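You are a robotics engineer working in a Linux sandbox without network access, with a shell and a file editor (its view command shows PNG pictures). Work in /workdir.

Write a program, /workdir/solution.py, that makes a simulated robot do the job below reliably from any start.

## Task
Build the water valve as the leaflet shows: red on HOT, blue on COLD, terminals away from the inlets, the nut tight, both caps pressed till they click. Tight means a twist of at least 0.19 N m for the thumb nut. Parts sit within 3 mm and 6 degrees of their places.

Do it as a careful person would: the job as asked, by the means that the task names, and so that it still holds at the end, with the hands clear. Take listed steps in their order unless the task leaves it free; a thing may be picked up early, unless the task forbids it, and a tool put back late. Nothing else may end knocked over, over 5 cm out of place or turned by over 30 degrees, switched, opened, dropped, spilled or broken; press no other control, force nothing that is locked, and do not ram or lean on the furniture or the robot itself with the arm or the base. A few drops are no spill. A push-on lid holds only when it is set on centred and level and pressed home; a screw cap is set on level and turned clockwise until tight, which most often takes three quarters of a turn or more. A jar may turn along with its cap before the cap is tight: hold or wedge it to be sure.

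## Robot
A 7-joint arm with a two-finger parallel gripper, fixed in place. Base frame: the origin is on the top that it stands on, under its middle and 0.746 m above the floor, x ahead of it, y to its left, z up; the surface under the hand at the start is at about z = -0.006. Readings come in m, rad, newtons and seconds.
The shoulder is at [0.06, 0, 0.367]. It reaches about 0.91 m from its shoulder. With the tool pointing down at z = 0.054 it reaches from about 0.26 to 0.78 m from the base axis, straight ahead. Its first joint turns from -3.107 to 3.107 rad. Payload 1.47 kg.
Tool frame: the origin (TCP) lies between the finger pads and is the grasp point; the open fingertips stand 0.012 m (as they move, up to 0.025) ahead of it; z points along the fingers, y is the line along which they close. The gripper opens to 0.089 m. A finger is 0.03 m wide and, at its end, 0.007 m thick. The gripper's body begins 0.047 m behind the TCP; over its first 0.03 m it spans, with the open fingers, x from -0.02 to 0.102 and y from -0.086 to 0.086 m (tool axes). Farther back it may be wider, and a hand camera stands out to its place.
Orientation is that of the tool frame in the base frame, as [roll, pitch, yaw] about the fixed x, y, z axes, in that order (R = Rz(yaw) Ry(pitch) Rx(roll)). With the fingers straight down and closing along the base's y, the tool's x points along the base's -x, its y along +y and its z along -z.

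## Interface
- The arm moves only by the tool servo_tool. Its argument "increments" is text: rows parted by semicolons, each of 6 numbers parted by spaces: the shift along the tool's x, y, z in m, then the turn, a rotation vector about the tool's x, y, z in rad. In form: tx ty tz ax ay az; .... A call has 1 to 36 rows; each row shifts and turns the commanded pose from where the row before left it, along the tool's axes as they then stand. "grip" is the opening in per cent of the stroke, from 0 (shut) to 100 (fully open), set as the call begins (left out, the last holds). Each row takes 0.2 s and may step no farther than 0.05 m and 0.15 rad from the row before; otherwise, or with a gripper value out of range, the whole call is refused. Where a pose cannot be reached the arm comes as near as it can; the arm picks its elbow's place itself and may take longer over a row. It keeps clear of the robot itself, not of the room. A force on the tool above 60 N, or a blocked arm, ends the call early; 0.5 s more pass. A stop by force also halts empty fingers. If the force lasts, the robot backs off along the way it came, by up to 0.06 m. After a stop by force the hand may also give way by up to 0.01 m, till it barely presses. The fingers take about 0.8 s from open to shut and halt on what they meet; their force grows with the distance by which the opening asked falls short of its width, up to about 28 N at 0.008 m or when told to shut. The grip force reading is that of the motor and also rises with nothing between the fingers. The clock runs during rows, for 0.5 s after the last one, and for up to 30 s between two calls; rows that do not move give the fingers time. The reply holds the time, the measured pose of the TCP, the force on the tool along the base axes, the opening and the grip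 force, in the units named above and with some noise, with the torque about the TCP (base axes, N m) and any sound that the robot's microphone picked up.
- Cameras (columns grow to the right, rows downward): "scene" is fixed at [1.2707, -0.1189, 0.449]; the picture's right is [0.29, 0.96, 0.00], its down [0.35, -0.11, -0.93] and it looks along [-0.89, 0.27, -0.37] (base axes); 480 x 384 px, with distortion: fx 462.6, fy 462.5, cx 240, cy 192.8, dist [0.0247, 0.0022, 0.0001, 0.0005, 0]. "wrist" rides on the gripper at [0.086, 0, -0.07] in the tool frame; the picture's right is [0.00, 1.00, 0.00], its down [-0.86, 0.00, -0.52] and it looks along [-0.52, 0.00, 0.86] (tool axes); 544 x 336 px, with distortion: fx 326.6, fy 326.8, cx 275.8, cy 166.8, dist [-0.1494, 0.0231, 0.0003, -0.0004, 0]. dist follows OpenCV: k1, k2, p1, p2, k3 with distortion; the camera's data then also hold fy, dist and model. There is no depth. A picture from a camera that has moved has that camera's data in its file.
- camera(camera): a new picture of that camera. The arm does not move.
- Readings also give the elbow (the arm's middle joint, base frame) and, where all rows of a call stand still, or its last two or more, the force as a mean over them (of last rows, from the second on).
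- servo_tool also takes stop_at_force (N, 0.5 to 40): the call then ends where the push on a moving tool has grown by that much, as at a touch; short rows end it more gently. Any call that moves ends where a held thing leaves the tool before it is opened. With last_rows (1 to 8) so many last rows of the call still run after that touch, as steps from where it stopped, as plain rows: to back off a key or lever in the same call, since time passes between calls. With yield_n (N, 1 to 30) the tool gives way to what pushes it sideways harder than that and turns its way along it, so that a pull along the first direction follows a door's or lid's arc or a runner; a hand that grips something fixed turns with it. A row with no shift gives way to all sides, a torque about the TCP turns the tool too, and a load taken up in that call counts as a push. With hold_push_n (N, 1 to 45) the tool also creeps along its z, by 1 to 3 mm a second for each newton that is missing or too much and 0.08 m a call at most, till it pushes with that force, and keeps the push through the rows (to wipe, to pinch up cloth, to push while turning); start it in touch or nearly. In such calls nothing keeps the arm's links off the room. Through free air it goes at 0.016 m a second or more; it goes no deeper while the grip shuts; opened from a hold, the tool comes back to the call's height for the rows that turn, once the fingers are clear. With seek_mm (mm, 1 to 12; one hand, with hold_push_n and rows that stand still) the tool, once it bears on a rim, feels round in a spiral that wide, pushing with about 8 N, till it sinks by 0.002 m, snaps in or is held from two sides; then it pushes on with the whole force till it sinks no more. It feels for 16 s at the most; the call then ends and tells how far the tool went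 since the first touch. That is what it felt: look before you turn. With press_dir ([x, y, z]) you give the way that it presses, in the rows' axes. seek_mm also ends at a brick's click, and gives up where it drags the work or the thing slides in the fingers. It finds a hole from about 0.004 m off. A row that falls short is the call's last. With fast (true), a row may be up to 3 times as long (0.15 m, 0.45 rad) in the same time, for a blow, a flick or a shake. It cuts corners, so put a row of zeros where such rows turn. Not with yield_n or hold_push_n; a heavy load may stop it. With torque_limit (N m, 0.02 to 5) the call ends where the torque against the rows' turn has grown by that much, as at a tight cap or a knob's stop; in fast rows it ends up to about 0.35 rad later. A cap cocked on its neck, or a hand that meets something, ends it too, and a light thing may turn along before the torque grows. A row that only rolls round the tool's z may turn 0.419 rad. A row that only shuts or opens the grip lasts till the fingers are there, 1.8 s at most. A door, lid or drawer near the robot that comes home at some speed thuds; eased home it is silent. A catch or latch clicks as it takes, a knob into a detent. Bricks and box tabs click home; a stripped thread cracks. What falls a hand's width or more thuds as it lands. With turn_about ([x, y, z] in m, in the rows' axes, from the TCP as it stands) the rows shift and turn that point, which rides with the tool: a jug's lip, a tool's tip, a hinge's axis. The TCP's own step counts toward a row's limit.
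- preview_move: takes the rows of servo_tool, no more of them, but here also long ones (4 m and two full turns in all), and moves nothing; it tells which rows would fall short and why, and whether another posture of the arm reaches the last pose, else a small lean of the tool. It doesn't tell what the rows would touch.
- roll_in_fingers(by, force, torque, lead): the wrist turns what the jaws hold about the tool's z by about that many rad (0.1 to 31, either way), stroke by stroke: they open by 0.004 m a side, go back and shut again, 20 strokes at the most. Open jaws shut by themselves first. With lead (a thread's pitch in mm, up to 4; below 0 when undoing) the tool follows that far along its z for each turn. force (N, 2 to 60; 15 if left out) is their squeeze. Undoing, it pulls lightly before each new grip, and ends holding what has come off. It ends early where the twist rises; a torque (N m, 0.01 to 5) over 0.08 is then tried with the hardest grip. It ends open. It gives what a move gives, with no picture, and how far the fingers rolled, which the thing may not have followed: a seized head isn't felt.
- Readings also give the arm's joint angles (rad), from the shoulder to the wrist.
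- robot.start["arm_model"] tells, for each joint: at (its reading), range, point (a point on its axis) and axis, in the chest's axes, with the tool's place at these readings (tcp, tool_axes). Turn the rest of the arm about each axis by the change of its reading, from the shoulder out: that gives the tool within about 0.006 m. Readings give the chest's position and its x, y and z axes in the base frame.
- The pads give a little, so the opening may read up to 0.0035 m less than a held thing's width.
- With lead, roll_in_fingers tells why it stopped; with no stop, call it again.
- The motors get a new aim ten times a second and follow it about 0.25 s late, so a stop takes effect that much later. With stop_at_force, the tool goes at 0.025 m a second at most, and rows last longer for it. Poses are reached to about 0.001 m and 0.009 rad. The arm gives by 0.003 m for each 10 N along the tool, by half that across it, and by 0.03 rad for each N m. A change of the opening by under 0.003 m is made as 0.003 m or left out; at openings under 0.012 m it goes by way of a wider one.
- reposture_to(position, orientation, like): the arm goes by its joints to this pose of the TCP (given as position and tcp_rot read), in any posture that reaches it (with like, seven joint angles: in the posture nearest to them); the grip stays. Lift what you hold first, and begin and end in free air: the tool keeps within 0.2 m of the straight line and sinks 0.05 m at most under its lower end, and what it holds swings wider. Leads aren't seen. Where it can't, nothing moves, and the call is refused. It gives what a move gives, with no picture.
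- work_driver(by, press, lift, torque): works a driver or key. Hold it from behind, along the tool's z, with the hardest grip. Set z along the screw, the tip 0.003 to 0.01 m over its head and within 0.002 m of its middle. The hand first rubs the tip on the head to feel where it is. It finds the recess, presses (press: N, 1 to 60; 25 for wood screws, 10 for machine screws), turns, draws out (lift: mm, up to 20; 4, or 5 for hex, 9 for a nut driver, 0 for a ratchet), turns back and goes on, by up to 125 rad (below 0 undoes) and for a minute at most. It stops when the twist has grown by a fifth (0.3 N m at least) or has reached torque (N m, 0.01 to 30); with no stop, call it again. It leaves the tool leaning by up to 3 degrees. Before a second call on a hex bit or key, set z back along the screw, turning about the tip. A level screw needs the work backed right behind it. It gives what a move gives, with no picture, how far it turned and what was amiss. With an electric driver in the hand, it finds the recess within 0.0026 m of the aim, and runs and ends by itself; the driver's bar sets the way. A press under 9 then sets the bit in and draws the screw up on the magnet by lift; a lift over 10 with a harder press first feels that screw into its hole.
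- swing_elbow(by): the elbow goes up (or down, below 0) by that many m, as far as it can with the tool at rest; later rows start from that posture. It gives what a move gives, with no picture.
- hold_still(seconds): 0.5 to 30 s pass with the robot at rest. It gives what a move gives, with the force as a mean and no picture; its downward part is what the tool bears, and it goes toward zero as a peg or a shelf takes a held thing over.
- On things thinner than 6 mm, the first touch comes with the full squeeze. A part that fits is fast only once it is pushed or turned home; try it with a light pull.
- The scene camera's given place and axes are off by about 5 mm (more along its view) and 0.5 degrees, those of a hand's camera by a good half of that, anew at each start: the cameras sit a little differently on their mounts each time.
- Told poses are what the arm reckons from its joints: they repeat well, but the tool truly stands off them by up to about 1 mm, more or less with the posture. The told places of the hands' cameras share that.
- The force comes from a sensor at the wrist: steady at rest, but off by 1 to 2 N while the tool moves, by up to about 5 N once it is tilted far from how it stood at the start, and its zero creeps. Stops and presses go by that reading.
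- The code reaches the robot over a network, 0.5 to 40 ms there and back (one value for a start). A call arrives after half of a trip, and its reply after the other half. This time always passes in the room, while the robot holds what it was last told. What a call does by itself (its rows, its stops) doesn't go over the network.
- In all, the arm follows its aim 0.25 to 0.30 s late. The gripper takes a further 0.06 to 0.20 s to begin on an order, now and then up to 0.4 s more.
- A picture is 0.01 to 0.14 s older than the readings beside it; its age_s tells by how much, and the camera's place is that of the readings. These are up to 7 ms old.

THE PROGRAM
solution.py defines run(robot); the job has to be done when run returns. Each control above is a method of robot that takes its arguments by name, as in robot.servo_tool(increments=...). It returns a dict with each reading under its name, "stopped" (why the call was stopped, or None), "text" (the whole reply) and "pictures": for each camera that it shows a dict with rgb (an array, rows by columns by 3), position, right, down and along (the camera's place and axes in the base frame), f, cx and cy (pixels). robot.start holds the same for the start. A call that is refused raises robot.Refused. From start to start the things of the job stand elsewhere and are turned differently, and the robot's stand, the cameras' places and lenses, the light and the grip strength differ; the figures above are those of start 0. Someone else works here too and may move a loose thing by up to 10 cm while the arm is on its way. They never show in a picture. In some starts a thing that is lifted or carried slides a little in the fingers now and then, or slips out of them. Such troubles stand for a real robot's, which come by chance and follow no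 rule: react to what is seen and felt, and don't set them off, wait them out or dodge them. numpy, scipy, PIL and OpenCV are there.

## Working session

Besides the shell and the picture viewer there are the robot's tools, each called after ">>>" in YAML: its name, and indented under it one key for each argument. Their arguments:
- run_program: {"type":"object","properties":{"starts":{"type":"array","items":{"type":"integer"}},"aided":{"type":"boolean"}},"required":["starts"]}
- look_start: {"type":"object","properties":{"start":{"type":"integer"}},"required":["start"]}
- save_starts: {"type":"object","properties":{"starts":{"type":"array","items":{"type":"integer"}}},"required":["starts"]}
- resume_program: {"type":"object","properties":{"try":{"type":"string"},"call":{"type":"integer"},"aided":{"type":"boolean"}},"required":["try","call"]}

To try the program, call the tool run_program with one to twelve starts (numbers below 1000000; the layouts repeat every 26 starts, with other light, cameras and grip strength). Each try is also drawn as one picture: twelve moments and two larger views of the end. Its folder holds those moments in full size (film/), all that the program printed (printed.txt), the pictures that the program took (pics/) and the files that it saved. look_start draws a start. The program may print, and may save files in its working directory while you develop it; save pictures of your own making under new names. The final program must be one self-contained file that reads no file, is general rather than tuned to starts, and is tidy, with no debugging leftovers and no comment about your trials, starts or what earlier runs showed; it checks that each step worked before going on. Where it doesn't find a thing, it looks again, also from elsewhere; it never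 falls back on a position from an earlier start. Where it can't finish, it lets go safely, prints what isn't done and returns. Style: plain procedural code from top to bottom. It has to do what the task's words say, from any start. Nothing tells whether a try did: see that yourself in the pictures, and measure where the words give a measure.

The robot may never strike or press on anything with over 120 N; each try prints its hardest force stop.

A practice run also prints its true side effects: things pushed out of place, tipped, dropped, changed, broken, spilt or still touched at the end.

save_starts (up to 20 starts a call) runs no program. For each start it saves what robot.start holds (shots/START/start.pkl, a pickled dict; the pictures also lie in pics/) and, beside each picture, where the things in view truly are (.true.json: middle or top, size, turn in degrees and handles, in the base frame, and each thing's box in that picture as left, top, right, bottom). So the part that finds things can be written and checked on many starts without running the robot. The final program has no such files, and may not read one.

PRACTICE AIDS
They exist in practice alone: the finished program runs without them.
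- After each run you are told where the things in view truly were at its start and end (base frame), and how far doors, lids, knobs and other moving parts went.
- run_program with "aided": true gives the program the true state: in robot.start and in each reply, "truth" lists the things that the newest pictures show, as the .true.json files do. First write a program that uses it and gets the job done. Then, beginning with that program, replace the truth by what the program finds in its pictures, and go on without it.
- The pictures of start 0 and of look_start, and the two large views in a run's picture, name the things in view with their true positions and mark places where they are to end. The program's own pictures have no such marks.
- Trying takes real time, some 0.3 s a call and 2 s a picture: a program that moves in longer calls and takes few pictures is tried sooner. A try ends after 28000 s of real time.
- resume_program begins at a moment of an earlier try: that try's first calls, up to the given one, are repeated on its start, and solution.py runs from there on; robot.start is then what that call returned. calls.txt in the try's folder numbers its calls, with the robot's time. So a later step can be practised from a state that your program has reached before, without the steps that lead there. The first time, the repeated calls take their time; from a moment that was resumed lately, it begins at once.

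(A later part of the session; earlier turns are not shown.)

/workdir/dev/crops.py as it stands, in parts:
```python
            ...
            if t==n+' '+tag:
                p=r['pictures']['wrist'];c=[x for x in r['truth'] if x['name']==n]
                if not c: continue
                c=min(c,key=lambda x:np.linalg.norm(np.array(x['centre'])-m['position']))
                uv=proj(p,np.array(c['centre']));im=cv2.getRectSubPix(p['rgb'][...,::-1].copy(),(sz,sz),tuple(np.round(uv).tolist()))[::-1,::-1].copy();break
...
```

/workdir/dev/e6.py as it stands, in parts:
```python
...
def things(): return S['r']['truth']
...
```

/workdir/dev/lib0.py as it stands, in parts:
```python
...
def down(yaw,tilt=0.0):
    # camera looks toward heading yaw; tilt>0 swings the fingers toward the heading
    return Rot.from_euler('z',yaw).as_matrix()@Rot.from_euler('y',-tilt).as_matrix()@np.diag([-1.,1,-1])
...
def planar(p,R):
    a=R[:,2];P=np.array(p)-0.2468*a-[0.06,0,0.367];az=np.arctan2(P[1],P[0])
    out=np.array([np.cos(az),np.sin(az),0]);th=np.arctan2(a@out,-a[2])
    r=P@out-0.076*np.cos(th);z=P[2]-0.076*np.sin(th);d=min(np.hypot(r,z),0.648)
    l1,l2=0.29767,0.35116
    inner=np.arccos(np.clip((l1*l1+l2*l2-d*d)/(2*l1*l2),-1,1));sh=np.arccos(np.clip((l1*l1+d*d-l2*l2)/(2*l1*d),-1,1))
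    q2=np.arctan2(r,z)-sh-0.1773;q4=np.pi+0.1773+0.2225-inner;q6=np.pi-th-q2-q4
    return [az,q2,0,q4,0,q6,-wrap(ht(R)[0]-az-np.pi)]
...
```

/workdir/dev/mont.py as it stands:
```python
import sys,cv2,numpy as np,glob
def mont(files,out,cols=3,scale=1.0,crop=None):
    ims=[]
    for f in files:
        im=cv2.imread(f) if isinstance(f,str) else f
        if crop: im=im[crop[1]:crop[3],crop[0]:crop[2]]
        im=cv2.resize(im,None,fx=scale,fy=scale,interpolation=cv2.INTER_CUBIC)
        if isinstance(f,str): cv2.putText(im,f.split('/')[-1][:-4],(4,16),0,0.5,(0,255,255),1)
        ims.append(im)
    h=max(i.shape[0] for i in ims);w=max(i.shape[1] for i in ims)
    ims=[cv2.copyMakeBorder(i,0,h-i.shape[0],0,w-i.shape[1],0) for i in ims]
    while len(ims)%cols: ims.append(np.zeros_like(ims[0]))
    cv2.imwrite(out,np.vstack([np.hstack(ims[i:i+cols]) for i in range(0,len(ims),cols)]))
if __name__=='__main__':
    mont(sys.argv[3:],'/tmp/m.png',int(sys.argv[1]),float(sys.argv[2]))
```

View /tmp/m.png

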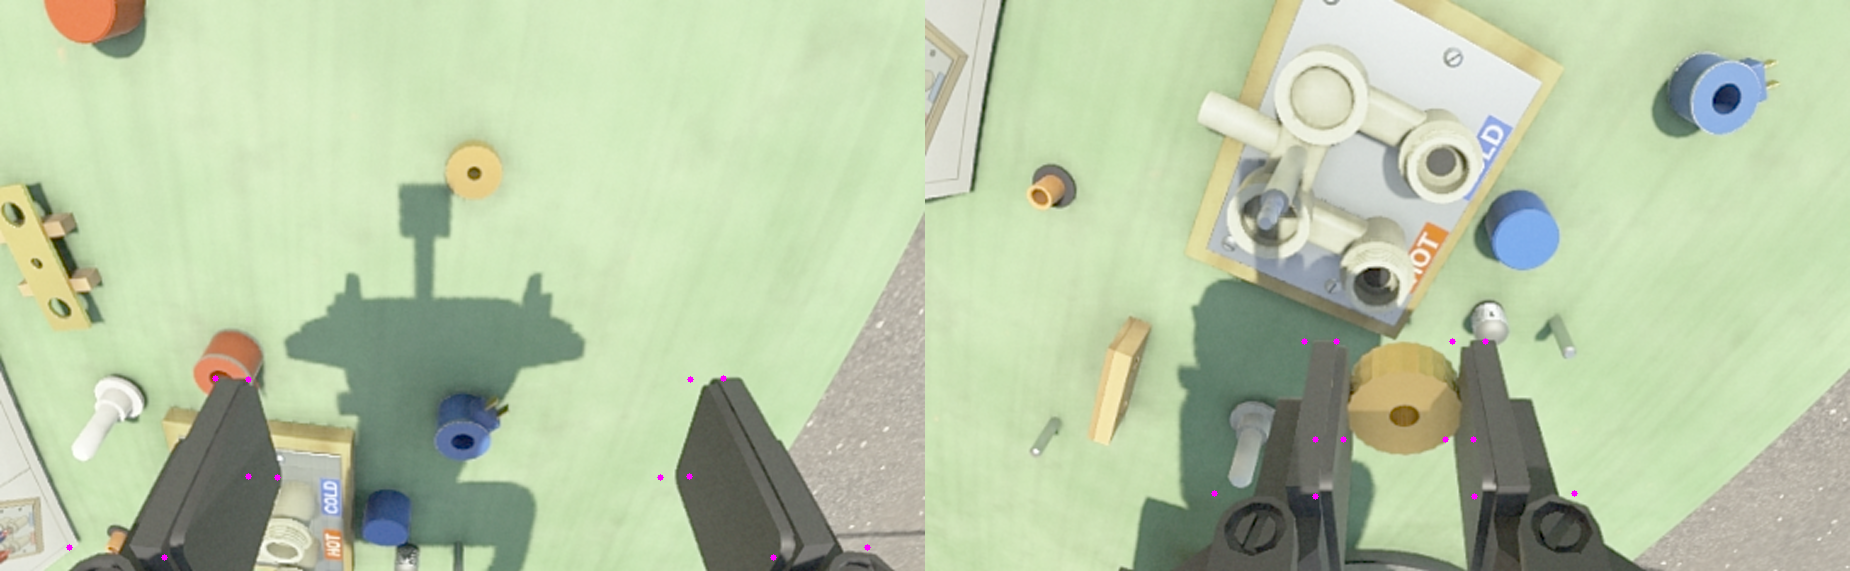

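```bash
mkdir -p /workdir/src; cd /workdir/src; cat > a_head.py <<'E'
"""Builds the water inlet valve. Lengths are in mm, angles in rad, poses are 4 x 4 matrices."""
from types import SimpleNamespace

import cv2
import numpy as np
from numpy.lib.stride_tricks import sliding_window_view
from scipy.optimize import least_squares
from scipy.spatial.transform import Rotation

PI = np.pi
UP = np.array([0.0, 0.0, 1.0])

# Layers of a picture: two for the direction of edges, then one for each class of colour.
EDGE_COS, EDGE_SIN, TABLE, THING, RED, BLUE, BRASS, GREY = range(8)
BORDER = 64

# Shapes stand on z = 0. A cone is (colour, x, y, z0, z1, r0, r1), a box is
# (colour, x0, x1, y0, y1, z0, z1), a hole is (x, y, z0, z1, r). A plain is a circle (z, r) that
# shows no edge; a pipe is a box that only hides things. The valve's x runs from HOT to COLD and
# its y from the inlets to the outlet.
SIDES = (-29, 29)
SHAPES = {
    'valve': dict(
        cones=[(THING, x, y, z0, z1, r, r) for x in SIDES for y, z0, z1, r in
               ((0, 30, 43.5, 18.1), (-52, 47, 50, 16.6), (-52, 50, 60, 13.4))]
        + [(THING, 0, 0, 84, 101, 3, 3)],
        boxes=[(THING, -82, 82, -88.2, 33.8, 0, 13.7), (THING, -72, 72, -82.4, 23.7, 15.9, 16),
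               (RED, -49, -9, -81.2, -70.4, 16, 16.1), (BLUE, 9, 49, -81.2, -70.4, 16, 16.1)],
        holes=[(x, y, z0, z1, r) for x in SIDES for y, z0, z1, r in
               ((0, 36, 43.5, 12.7), (-52, 50, 60, 10), (-52, 49.9, 50, 5.9))],
        pipes=[(-5, 5, -5, 5, 16, 84), (-7, 7, 0, 44, 20, 34), (-42, -16, -64, 13, 16, 33),
               (16, 42, -64, 13, 16, 33), (-40, -18, -63, -41, 16, 47), (18, 40, -63, -41, 16, 47)]),
    'diaphragm': dict(cones=[(GREY, 0, 0, 0, 3, 12, 12), (BRASS, 0, 0, 3, 17, 6.6, 6.6)],
                      holes=[(0, 0, 3, 17, 4.6)]),
    'plunger': dict(cones=[(None, 0, 0, 0, 30.3, 4, 4), (GREY, 0, 0, 30.3, 32, 4, 2.8)]),
    'guide tube': dict(cones=[(GREY, 0, 0, 0, 4.5, 12, 12), (GREY, 0, 0, 4.5, 7.7, 16, 16),
                              (GREY, 0, 0, 7.7, 18.7, 9.7, 9.7), (GREY, 0, 0, 18.7, 51, 6.6, 6.6),
                              (GREY, 0, 0, 51, 55, 6.6, 4.6)]),
    'yoke plate': dict(boxes=[(BRASS, -44, 44, -13, 13, 0, 3)],
                       holes=[(-29, 0, 0, 3, 7), (0, 0, 0, 3, 3.3), (29, 0, 0, 3, 7)]),
    'thumb nut': dict(cones=[(BRASS, 0, 0, 0, 7, 7, 7), (BRASS, 0, 0, 7, 17, 12.4, 12.4)],
                      holes=[(0, 0, 0, 17, 3.1)]),
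    'inlet screen': dict(cones=[(GREY, 0, 0, 0, 19, 9.4, 9.4)], pipes=[(-5, 5, -5, 5, 19, 22)]),
}
for word, colour in (('red', RED), ('blue', BLUE)):
    SHAPES[word + ' cap'] = dict(cones=[(colour, 0, 0, 0, 25.6, 16, 16)], holes=[(0, 0, 0, 23, 13.7)],
                                 plains=[(25.6, 6.9)])
    SHAPES[word + ' solenoid'] = dict(
        cones=[(colour, 0, 0, 0, 26, 16, 16)], holes=[(0, 0, 0, 26, 6.9)],
        boxes=[(colour, -9, 9, 12, 22.2, 5, 21.3)] + [(None, x - 0.4, x + 0.4, 22, 31, 10, 16.4) for x in (-5.1, 5.1)])

# What the program knows while it runs.
W = SimpleNamespace()


class Trouble(Exception):
    """A step can't be done."""


E
cat > b_geo.py <<'E'
# ---------------------------------------------------------------- geometry

def frame(place=(0, 0, 0), yaw=0.0, lean=0.0, spin=0.0):
    pose = np.eye(4)
    pose[:3, :3] = Rotation.from_euler('ZYZ', [yaw, lean, spin]).as_matrix()
    pose[:3, 3] = place
    return pose


def apply(pose, points):
    return np.asarray(points) @ pose[:3, :3].T + pose[:3, 3]


def local(pose, points):
    return (np.asarray(points) - pose[:3, 3]) @ pose[:3, :3]


def between(first, second):
    return np.linalg.solve(first, second)


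def shifted(pose, by, turn=(0, 0, 0)):
    """The pose moved along, and turned about, the base axes through its own origin."""
    new = pose.copy()
    new[:3, :3] = Rotation.from_rotvec(turn).as_matrix() @ pose[:3, :3]
    new[:3, 3] += by
    return new


def wrap(angle):
    return (angle + PI) % (2 * PI) - PI


def yaw_of(pose):
    return np.arctan2(-pose[0, 1], pose[1, 1])


def apart(first, second):
    return np.linalg.norm(first[:2, 3] - second[:2, 3])


def grid(*axes):
    return np.stack(np.meshgrid(*axes, indexing='ij'), -1).reshape(-1, len(axes)).astype(float)


def circle(x, y, z, radius, count):
    angle = np.arange(count) * 2 * PI / count
    cos, sin = np.cos(angle), np.sin(angle)
    return np.stack([x + radius * cos, y + radius * sin, z + 0 * cos, -sin, cos, 0 * cos], 1)


def segment(start, end, pitch):
    way = np.subtract(end, start)
    length = np.linalg.norm(way)
    count = int(length / pitch + 0.3)
    return np.hstack([start + np.outer(np.arange(count) + 0.5, way) / max(count, 1), np.tile(way / length, (count, 1))])


def box_gap(limits, points):
    gaps = [np.maximum(limits[2 * i] - points[..., i], points[..., i] - limits[2 * i + 1]) for i in range(3)]
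    return np.maximum(np.maximum(gaps[0], gaps[1]), gaps[2])


def gap(kind, points):
    """Rough distance of points, given in a shape's frame, from that shape; negative inside."""
    shape = SHAPES[kind]
    px, py, pz = points[..., 0], points[..., 1], points[..., 2]
    least = np.full(px.shape, 1e3, px.dtype)
    for _, x, y, z0, z1, r0, r1 in shape.get('cones', ()):
        side = np.sqrt((px - x) ** 2 + (py - y) ** 2) - r0 - (r1 - r0) * np.clip((pz - z0) / (z1 - z0), 0, 1)
        least = np.minimum(least, np.maximum(side, np.maximum(z0 - pz, pz - z1)))
    for limits in shape.get('boxes', []) + shape.get('pipes', []):
        least = np.minimum(least, box_gap(limits[-6:], points))
    for x, y, z0, z1, radius in shape.get('holes', ()):
        inside = ((px - x) ** 2 + (py - y) ** 2 < radius ** 2) & (pz >= z0) & (pz <= z1)
        least = np.where(inside, np.maximum(least, 0), least)
    return least


def outline(kind, pose, eye, pitch):
    """Points on the edges that the eye sees, in the shape's frame, with their directions and weights."""
    shape = SHAPES[kind]
    eye = local(pose, eye)
    rings, lines = set(), []
    for _, x, y, z0, z1, r0, r1 in shape.get('cones', ()):
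        rings |= {(x, y, z0, r0), (x, y, z1, r1)}
        off = np.hypot(eye[0] - x, eye[1] - y)
        at_eye = r0 + (r1 - r0) * (eye[2] - z0) / (z1 - z0)
        for side in (-1, 1) if abs(at_eye) < off else ():
            angle = np.arctan2(eye[1] - y, eye[0] - x) + side * np.arccos(at_eye / off)
            out = np.array([np.cos(angle), np.sin(angle), 0])
            lines.append(segment((x, y, z0) + r0 * out, (x, y, z1) + r1 * out, pitch * np.linalg.norm(eye) / off))
    for x, y, z0, z1, radius in shape.get('holes', ()):
        rings |= {(x, y, z0, radius), (x, y, z1, radius)}
    for _, x0, x1, y0, y1, z0, z1 in shape.get('boxes', ()):
        corners = grid((x0, x1), (y0, y1), (z0, z1))
        lines += [segment(corners[i], corners[i | bit], pitch) for i in range(8) for bit in (1, 2, 4) if not i & bit]
    lines += [circle(*ring, int(2 * PI * max(ring[3], 5) / pitch) + 4) for ring in sorted(rings)]
    count = sum(map(len, lines))
    lines += [circle(0, 0, z, radius, int(2 * PI * radius / pitch)) for z, radius in shape.get('plains', ())]
    edges = np.vstack(lines)
    weight = np.where(np.arange(len(edges)) < count, 1.0, -2.0)
    toward = eye - edges[:, :3]
    toward /= np.linalg.norm(toward, axis=1, keepdims=True)
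    steps = np.cumsum(np.linspace(0.6, 4, 36))[:, None]
    seen = gap(kind, (edges[:, None, :3] + toward[:, None] * steps).astype(np.float32)).min(1) > -0.15
    return edges[seen, :3], edges[seen, 3:], weight[seen]


def pieces(kind, pose):
    """The colour and the hull points of each convex piece of a shape, from the lowest up."""
    shape = SHAPES[kind]
    found = [(paint, np.vstack([circle(x, y, z0, r0, 16), circle(x, y, z1, r1, 16)])[:, :3])
             for paint, x, y, z0, z1, r0, r1 in shape.get('cones', ())]
    found += [(box[0], grid(box[1:3], box[3:5], box[5:7])) for box in shape.get('boxes', ())]
    return sorted(((paint, apply(pose, points)) for paint, points in found), key=lambda piece: piece[1][:, 2].max())


def hull(kind, pose):
    return np.vstack([points for _, points in pieces(kind, pose)])


def middle(kind, pose):
    return apply(pose, UP * hull(kind, np.eye(4))[:, 2].max() / 2)


E
cat > c_see.py <<'E'
# ---------------------------------------------------------------- pictures

def soft(value, width):
    return np.clip(0.5 + value / width, 0, 1)


def fingertip(width):
    """How far the fingertips stand ahead of the TCP."""
    return np.interp(width, (0, 20, 36, 53, 72, 89), (24.4, 25, 24.4, 22.6, 18.5, 12.6))


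def prepare(shot, tool, width):
    """Turns a wrist picture into layers of edge direction and of colour class."""
    told = frame(np.multiply(shot['position'], 1000))
    told[:3, :3] = Rotation.from_matrix(np.transpose([shot['right'], shot['down'], shot['along']])).as_matrix()
    pic = SimpleNamespace(told=told, focal=np.array([shot['f'], shot.get('fy', shot['f'])]),
                          centre=np.array([shot['cx'], shot['cy']]), dist=np.array(shot.get('dist', np.zeros(5)), float))
    rgb = np.asarray(shot['rgb'], np.float32)
    pic.open = np.ones(rgb.shape[:2], np.uint8)
    for side in (-1, 1):
        finger = np.vstack([grid((-18, 18), (width / 2 - 3, width / 2 + out), [fingertip(width) - back])
                            for out, back in ((11, -2), (34, 45), (50, 80))]) * (1, side, 1)
        cv2.fillConvexPoly(pic.open, cv2.convexHull(project(pic, apply(tool, finger)).astype(np.int32)), 0)

    logs = np.log(cv2.GaussianBlur(rgb, (0, 0), 0.9) + 6)
    red, blue = logs[..., 0] - logs[..., 1], logs[..., 2] - logs[..., 1]
    green = -0.6 * red - 0.4 * blue
    sample = (green > 0.07) & (red < -0.05) & (blue < 0.08) & (pic.open > 0)
    if sample.mean() > 0.03:
        W.green, W.red = np.median(green[sample]), np.median(red[sample])
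    table = soft(green / W.green - 0.52, 0.3) * soft(red / W.red - 0.35, 0.3) * soft(0.24 - blue, 0.1)
    thing = 1 - table
    glint = soft(rgb.min(2) - 215, 30) * 0.7
    classes = [table, thing, soft(red - 0.3, 0.2), soft(blue - red - 0.5, 0.2) * soft(blue - 0.14, 0.1),
               thing * np.maximum(soft(-blue - 0.3, 0.2), glint),
               thing * soft(0.3 - abs(red), 0.15) * soft(0.4 - abs(blue), 0.15)]

    sharp = cv2.GaussianBlur(rgb, (0, 0), 0.6)
    shade = np.dstack([np.log(sharp + 15), 2 * green])
    dx, dy = (cv2.Scharr(shade, -1, i, 1 - i, scale=1 / 32) for i in (1, 0))
    xx, yy, xy = (dx * dx).sum(2), (dy * dy).sum(2), (dx * dy).sum(2)
    total = xx + yy + 0.06 ** 2
    layers = np.stack([(xx - yy) / total, 2 * xy / total] + classes).astype(np.float16)
    pic.layers = np.pad(layers, ((0, 0), (BORDER, BORDER), (BORDER, BORDER)))
    pic.tones = 2 * sharp - sharp.mean(2, keepdims=True)
    return pic


def camera(pic, mount=None):
    mount = W.mount if mount is None else mount
    return pic.told @ shifted(np.eye(4), mount[:3], mount[3:] / 1000)


def project(pic, points, mount=None):
    seen = local(camera(pic, mount), points)
    x, y = (seen[..., i] / np.maximum(seen[..., 2], 5) for i in (0, 1))
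    k1, k2, p1, p2, k3 = pic.dist
    r2 = np.minimum(x * x + y * y, 2)
    scale = 1 + r2 * (k1 + r2 * (k2 + r2 * k3)) + 2 * (p1 * y + p2 * x)
    return np.stack([x * scale + p2 * r2, y * scale + p1 * r2], -1) * pic.focal + pic.centre


def unproject(pic, pixel, height):
    """The point at that height which a pixel shows."""
    flat = ((np.asarray(pixel, float) - pic.centre) / pic.focal).reshape(1, 1, 2)
    eye = camera(pic)
    ray = eye[:3, :3] @ np.append(cv2.undistortPoints(flat, np.eye(3), pic.dist), 1)
    return eye[:3, 3] + ray * (height - eye[2, 3]) / min(ray[2], -0.05)


def shown(pic, pixels, margin=2):
    """Which pixels lie in the picture and not behind the fingers."""
    size = np.array(pic.open.shape[::-1])
    col, row = np.clip(np.rint(pixels), 0, size - 1).astype(int).T
    return ((pixels >= margin) & (pixels < size - margin)).all(-1) & (pic.open[row, col] > 0)


def layer_at(pic, layer, pixels):
    col, row = np.clip(np.rint(pixels) + BORDER, 0, np.array(pic.layers.shape[:0:-1]) - 1).astype(int).T
    return pic.layers[layer, row, col].astype(float)


def edges_in(pic, kind, pose, spacing):
    """The shape's edge points, their pixels, their normals in the picture and their weights."""
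    eye = camera(pic)[:3, 3]
    pitch = spacing * np.linalg.norm(eye - pose[:3, 3]) / pic.focal[0]
    points, along, weight = outline(kind, pose, eye, pitch * (2 if kind == 'valve' else 1))
    pixels, ahead = project(pic, apply(pose, [points, points + 0.1 * along]))
    normal = (ahead - pixels)[:, ::-1] * (1, -1)
    return points, pixels, normal / (np.linalg.norm(normal, axis=1, keepdims=True) + 1e-9), weight


def sweep(pic, layer, pixels, weight, reach):
    """A weighted sum of a layer over the pixels, for each shift of them by up to reach."""
    windows = sliding_window_view(pic.layers[layer], (2 * reach + 1, 2 * reach + 1))
    col, row = np.clip(np.rint(pixels) + BORDER - reach, 0, np.array(windows.shape[1::-1]) - 1).astype(int).T
    return np.einsum('i,ijk->jk', weight.astype(np.float32), windows[row, col].astype(np.float32))


def match(pic, kind, pose, reach, on_table=True):
    """Slides a shape by up to reach pixels; gives the best score, 0 to 1, and the pose there."""
    _, pixels, normal, weight = edges_in(pic, kind, pose, 2)
    weight = weight / weight[weight > 0].sum()
    edge = (sweep(pic, EDGE_COS, pixels, weight * (normal[:, 0] ** 2 - normal[:, 1] ** 2), reach)
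            + sweep(pic, EDGE_SIN, pixels, weight * 2 * normal[:, 0] * normal[:, 1], reach))

    corner = np.floor(pixels.min(0)) - 8
    canvas = np.zeros(np.minimum(pixels.max(0) - corner + 9, 900).astype(int)[::-1], np.uint8)
    patches = pieces(kind, pose) + [(None, apply(pose, circle(x, y, z1 if pose[2, 2] > 0 else z0, r, 16)[:, :3]))
                                    for x, y, z0, z1, r in SHAPES[kind].get('holes', ()) if r < 10]
    for paint, points in patches:
        shape = cv2.convexHull(np.rint((project(pic, points) - corner) * 8).astype(np.int32))
        cv2.fillConvexPoly(canvas, shape, paint or 1, shift=3)
    outside = cv2.distanceTransform(np.uint8(canvas == 0), cv2.DIST_L2, 3)
    canvas[(outside > 2) & (outside < 5) & on_table] = TABLE
    shares = {}
    for paint in np.unique(canvas[canvas > 1]):
        spots = np.argwhere(canvas == paint)[:, ::-1] + corner
        spots = spots[::len(spots) // 90 + 1]
        shares[paint] = sweep(pic, paint, spots, np.full(len(spots), 1 / len(spots)), reach)
    around = 0.4 + 0.6 * shares.pop(TABLE, 1)
    score = np.sqrt(np.maximum(edge, 0) * sum(shares.values()) / max(len(shares), 1) * around)

    best = np.unravel_index(score.argmax(), score.shape)
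    centre = middle(kind, pose)
    return score[best], shifted(pose, unproject(pic, project(pic, centre) + best[::-1] - reach, centre[2]) - centre)


def nearest_edges(pic, pixels, normal, reach):
    """How far along each normal the clearest nearby edge lies, and how strong it is."""
    steps = np.arange(-reach - 1, reach + 1.01, 0.25)
    profile = 0
    for aside in (-1, 0, 1):
        spots = (pixels + aside * normal[:, ::-1] * (1, -1))[:, None] + normal[:, None] * steps[:, None]
        profile += cv2.remap(pic.tones, spots.astype(np.float32), None, cv2.INTER_CUBIC, borderMode=cv2.BORDER_REPLICATE) / 3
    rise = np.linalg.norm(profile[:, 6:] - profile[:, :-6], axis=2)
    before, here, after, steps = rise[:, :-2], rise[:, 1:-1], rise[:, 2:], steps[4:-4]
    merit = np.sqrt(here) * ((here >= before) & (here > after)) * np.exp(-0.7 * (steps / reach) ** 2)
    best = np.arange(len(merit)), merit.argmax(1)
    finer = 0.125 * (before - after)[best] / np.minimum((before - 2 * here + after)[best], -1e-6)
    return steps[best[1]] + np.clip(finer, -0.2, 0.2), merit[best] ** 2


def refine(pics, kind, pose, free, reaches=(3, 2, 1.5)):
    """Fits a shape's edges to pictures. free lists what may change: 0 to 2 its place, 3 to 5 its
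    turn, 6 to 11 the camera's mounting. Gives the pose; the mounting is kept in W."""
    free = list(free)
    for reach in reaches:
        found = []
        for pic in pics:
            points, pixels, normal, weight = edges_in(pic, kind, pose, 2)
            offset, strength = nearest_edges(pic, pixels, normal, reach)
            good = (strength > 4) & (weight > 0) & shown(pic, pixels, 4)
            found.append((pic, points[good], (pixels + normal * offset[:, None])[good], normal[good]))

        def changed(values):
            change = np.zeros(12)
            change[free] = values
            return shifted(pose, change[:3], change[3:6] / 50), W.mount + change[6:]

        def misfit(values):
            new, mount = changed(values)
            return np.concatenate([((project(pic, apply(new, points), mount) - pixels) * normal).sum(1)
                                   for pic, points, pixels, normal in found] + [0.05 * values])

        pose, W.mount = changed(least_squares(misfit, np.zeros(len(free)), loss='cauchy', f_scale=reach / 4,
                                              max_nfev=10, xtol=1e-3, ftol=1e-4).x)
    return pose


def blobs(pic, paint, radius, height, count):
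    """The places at that height where the picture best shows a patch of that colour and radius."""
    size = radius * pic.focal[0] / np.linalg.norm(unproject(pic, pic.centre, height) - camera(pic)[:3, 3])
    layer, table = (pic.layers[i, BORDER:-BORDER, BORDER:-BORDER].astype(np.float32) for i in (paint, TABLE))
    inner, outer = (int(size * factor) | 1 for factor in (1.5, 4))
    patch = cv2.GaussianBlur(cv2.blur(layer * pic.open, (inner, inner)), (0, 0), 1 + size / 8)
    merit = (patch - cv2.blur(layer, (outer, outer))) * cv2.blur(table, (outer + 8, outer + 8))
    peaks = np.argwhere((merit == cv2.dilate(merit, np.ones((inner + 6, inner + 6)))) & (merit > 0.06))
    peaks = peaks[np.argsort(-merit[tuple(peaks.T)])[:count]]
    return [unproject(pic, peak[::-1], height) for peak in peaks], size


E
cat > /workdir/dev/load.py <<'E'
import sys,glob,pickle,time,numpy as np,cv2
def load(files='abc'):
    g={}
    src=''.join(open(f).read() for f in sorted(glob.glob('/workdir/src/[%s]_*.py'%files)))
    open('/tmp/prog.py','w').write(src);sys.path.insert(0,'/tmp')
    import importlib,prog;importlib.reload(prog)
    prog.W.mount=np.zeros(6);prog.W.green=0.2;prog.W.red=-0.2
    return prog
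def topic(P,r,m):
    T=np.eye(4);T[:3,:3]=P.Rotation.from_euler('xyz',m['tcp_rot']).as_matrix();T[:3,3]=np.array(m['position'])*1000
    p=P.prepare(r['pictures']['wrist'],T,m['width']*1000);p.rgb=r['pictures']['wrist']['rgb'];p.truth=r.get('truth');p.T=T;return p
def draw(P,pic,items,scale=1.5):
    im=cv2.resize(pic.rgb[...,::-1].copy(),None,fx=scale,fy=scale,interpolation=cv2.INTER_CUBIC)
    for kind,pose,label in items:
        _,px,_,w=P.edges_in(pic,kind,pose,2)
        for q in px[w>0]:
            if abs(q).max()<3000: cv2.circle(im,tuple(np.round((q+.5)*scale-.5).astype(int).tolist()),0 if scale<2.5 else 1,(255,0,255),-1)
        if label and abs(px).max()<3000: cv2.putText(im,label,tuple((px.min(0)*scale).astype(int).tolist()),0,0.4,(0,255,255),1)
    return im
E
cat > /workdir/dev/t.py <<'E'
from load import *
from mont import mont
P=load();W=P.W
ims=[]
for s in (1,2,3,4,5,6,7,8,9,14,17,20):
    L=pickle.load(open(f'/workdir/runs/009_start{s}/log.pkl','rb'))
    H=[(r,m) for t,r,m in L if t=='high'];t0=time.time()
    pics=[topic(P,*H[i]) for i in(1,2,7)];t1=time.time()
    res=[]
    for pic in pics:
        places,size=P.blobs(pic,P.THING,65,15,2)
        for c in places:
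            l=[]
            for yaw in np.arange(0,6.28,0.1047):
                l.append(P.match(pic,'valve',P.frame((c[0],c[1],-6),yaw)@P.frame((0,27,0)),14))
            sc,pose=max(l,key=lambda a:a[0]);opp=max(a[0] for a in l if abs(P.wrap(P.yaw_of(a[1])-P.yaw_of(pose)))>0.5)
            res.append((sc,opp,pose,pic))
    res.sort(key=lambda a:-a[0])
    print(s,round(t1-t0,2),round(time.time()-t1,1),[(round(float(a),2),round(float(o),2),p[:2,3].round().tolist(),round(P.yaw_of(p),2)) for a,o,p,_ in res])
    ims.append(draw(P,res[0][3],[('valve',res[0][2],'')],1))
mont(ims,'/tmp/m.png',3)
E
cd /workdir/dev; python3 t.py | sed 's/np.float64//g'
```

```text
1 0.11 3.5 [(0.48, 0.31, [494.0, 167.0], (-0.11)), (0.29, 0.19, [472.0, 166.0], (-0.0)), (0.16, 0.14, [360.0, 398.0], (-1.05)), (0.15, 0.13, [454.0, 169.0], (-0.0)), (0.11, 0.11, [32.0, -8.0], (2.2)), (0.11, 0.11, [46.0, 99.0], (-0.73))]
2 0.11 3.5 [(0.39, 0.24, [514.0, 254.0], (-0.0)), (0.18, 0.17, [494.0, 248.0], (-0.0)), (0.16, 0.11, [503.0, 248.0], (-0.0)), (0.15, 0.14, [39.0, -8.0], (2.2)), (0.14, 0.13, [240.0, 454.0], (-1.15)), (0.12, 0.12, [8.0, 50.0], (2.51))]
3 0.09 3.6 [(0.48, 0.33, [459.0, 40.0], (-2.41)), (0.24, 0.19, [442.0, 30.0], (-2.41)), (0.16, 0.14, [39.0, -13.0], (0.94)), (0.14, 0.14, [55.0, -58.0], (-2.51)), (0.08, 0.06, [577.0, -210.0], (-2.41)), (0.07, 0.07, [362.0, -144.0], (-1.36))]
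4 0.09 3.6 [(0.54, 0.34, [488.0, 143.0], (0.1)), (0.31, 0.21, [478.0, 145.0], (0.1)), (0.24, 0.14, [484.0, 142.0], (0.1)), (0.16, 0.15, [43.0, -9.0], (0.84)), (0.15, 0.15, [-7.0, -55.0], (1.57)), (0.09, 0.07, [521.0, 361.0], (-1.78))]
5 0.09 3.5 [(0.6, 0.36, [546.0, -146.0], (-3.04)), (0.18, 0.17, [542.0, -129.0], (-1.47)), (0.16, 0.15, [36.0, -1.0], (2.2)), (0.15, 0.14, [33.0, 14.0], (0.94)), (0.13, 0.09, [454.0, -391.0], (3.04)), (0.06, 0.05, [497.0, -85.0], (-0.21))]
6 0.09 3.6 [(0.52, 0.34, [431.0, -122.0], (-0.84)), (0.5, 0.34, [430.0, -123.0], (-0.94)), (0.22, 0.21, [388.0, -143.0], (2.2)), (0.15, 0.14, [38.0, -6.0], (2.2)), (0.15, 0.14, [37.0, -5.0], (1.05)), (0.07, 0.07, [508.0, 96.0], (-2.41))]
7 0.09 3.4 [(0.49, 0.31, [486.0, 190.0], (-0.0)), (0.37, 0.21, [472.0, 186.0], (-0.0)), (0.2, 0.18, [468.0, 185.0], (-0.11)), (0.16, 0.15, [44.0, 2.0], (2.3)), (0.16, 0.11, [226.0, 457.0], (-1.05)), (0.15, 0.15, [32.0, -0.0], (1.05))]
8 0.09 3.4 [(0.7, 0.4, [457.0, 212.0], (-2.3)), (0.16, 0.16, [43.0, -6.0], (0.84)), (0.16, 0.16, [73.0, 11.0], (-1.05)), (0.1, 0.08, [509.0, -34.0], (-1.36)), (0.08, 0.08, [364.0, -387.0], (-1.26)), (0.07, 0.07, [503.0, -478.0], (-2.2))]
9 0.09 3.6 [(0.51, 0.34, [454.0, -17.0], (-0.73)), (0.5, 0.3, [459.0, -16.0], (-0.73)), (0.19, 0.18, [428.0, -41.0], (-2.3)), (0.16, 0.15, [36.0, 7.0], (0.94)), (0.16, 0.15, [46.0, 9.0], (2.41)), (0.09, 0.08, [522.0, 297.0], (-0.84))]
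14 0.09 3.5 [(0.4, 0.21, [543.0, 271.0], (-0.0)), (0.3, 0.16, [540.0, 272.0], (-0.0)), (0.14, 0.09, [540.0, 252.0], (-1.57)), (0.14, 0.13, [20.0, 33.0], (2.2)), (0.13, 0.12, [27.0, -20.0], (0.84)), (0.08, 0.08, [372.0, 269.0], (-2.51))]
17 0.09 3.6 [(0.26, 0.23, [493.0, -141.0], (3.04)), (0.23, 0.22, [454.0, -122.0], (-1.68)), (0.2, 0.18, [424.0, -147.0], (3.04)), (0.16, 0.16, [77.0, -26.0], (-2.2)), (0.16, 0.16, [81.0, 18.0], (-1.05)), (0.12, 0.1, [392.0, -398.0], (2.83))]
20 0.1 3.5 [(0.59, 0.36, [417.0, 182.0], (-0.11)), (0.45, 0.31, [417.0, 178.0], (-0.11)), (0.38, 0.24, [409.0, 179.0], (-0.11)), (0.15, 0.14, [38.0, -12.0], (2.3)), (0.13, 0.13, [47.0, -8.0], (0.73)), (0.12, 0.11, [400.0, 396.0], (-1.36))]
```

View /tmp/m.png

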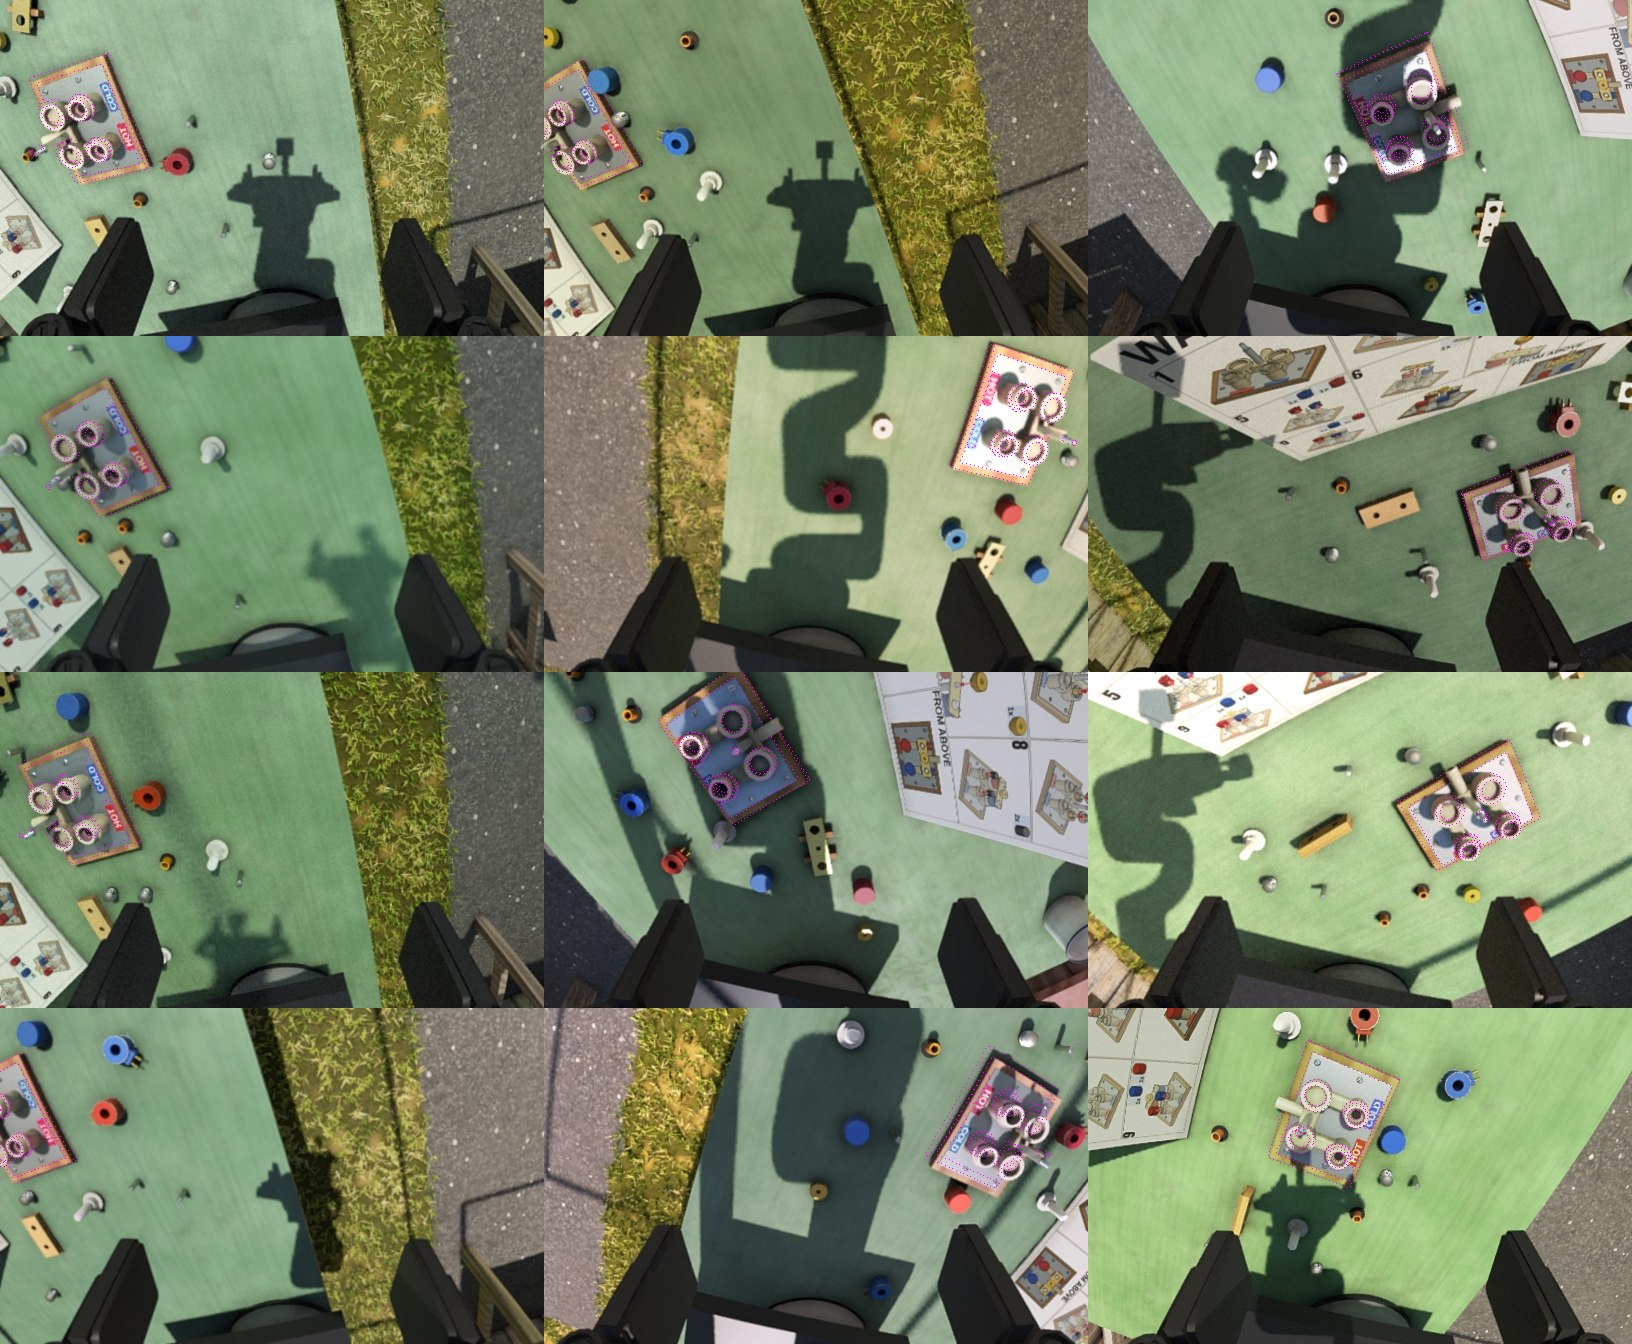

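```bash
cd /workdir; ls runs/009_start3/pics | head -8; ls runs/009_start3/pics | wc -l; df -h . | tail -1; du -sh runs; cd dev; cat > t.py <<'E'
exec(open('lib0.py').read())
import pickle
am=pickle.load(open('/workdir/shots/0/start.pkl','rb'))['arm_model']
def fk(q):
    T=np.eye(4)
    for a,p,d in zip(am['axis'],am['point'],np.array(q)-am['at']):
        M=np.eye(4);M[:3,:3]=Rot.from_rotvec(np.array(a)*d).as_matrix();M[:3,3]=p-M[:3,:3]@p;T=T@M
    return T[:3,:3]@am['tcp']+T[:3,3]+[0,0,.367]
for a,b in (((0.3,0.17,0),(0.76,0.17,0)),((0.22,0.17,0.4),(0.55,0.17,0)),((0.5,0.17,0),(0.78,0.17,-0.7)),((0.4,0.17,0),(0.6,0.17,0)),((0.33,0.33,-.3),(0.7,0.33,-.8))):
    qa=np.array(planar([a[0],0,a[1]],down(np.pi,a[2])));qb=np.array(planar([b[0],0,b[1]],down(np.pi,b[2])))
    print([(fk(qa+(qb-qa)*s)[[0,2]]*1000).round().tolist() for s in (0,.25,.5,.75,1)])
E
python3 t.py
```

```text
000_scene.json
000_scene.png
000_wrist.json
000_wrist.png
005_wrist.json
005_wrist.png
008_wrist.json
008_wrist.png
122
/dev/vda        252G  2.3G   79G   3% /
800M	runs
[[300.0, 170.0], [442.0, 226.0], [577.0, 242.0], [688.0, 220.0], [760.0, 170.0]]
[[220.0, 170.0], [303.0, 182.0], [388.0, 186.0], [471.0, 182.0], [550.0, 170.0]]
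[[500.0, 170.0], [582.0, 169.0], [657.0, 168.0], [724.0, 169.0], [780.0, 170.0]]
[[400.0, 170.0], [453.0, 178.0], [505.0, 180.0], [554.0, 177.0], [600.0, 170.0]]
[[330.0, 330.0], [422.0, 364.0], [520.0, 377.0], [616.0, 366.0], [700.0, 330.0]]
```

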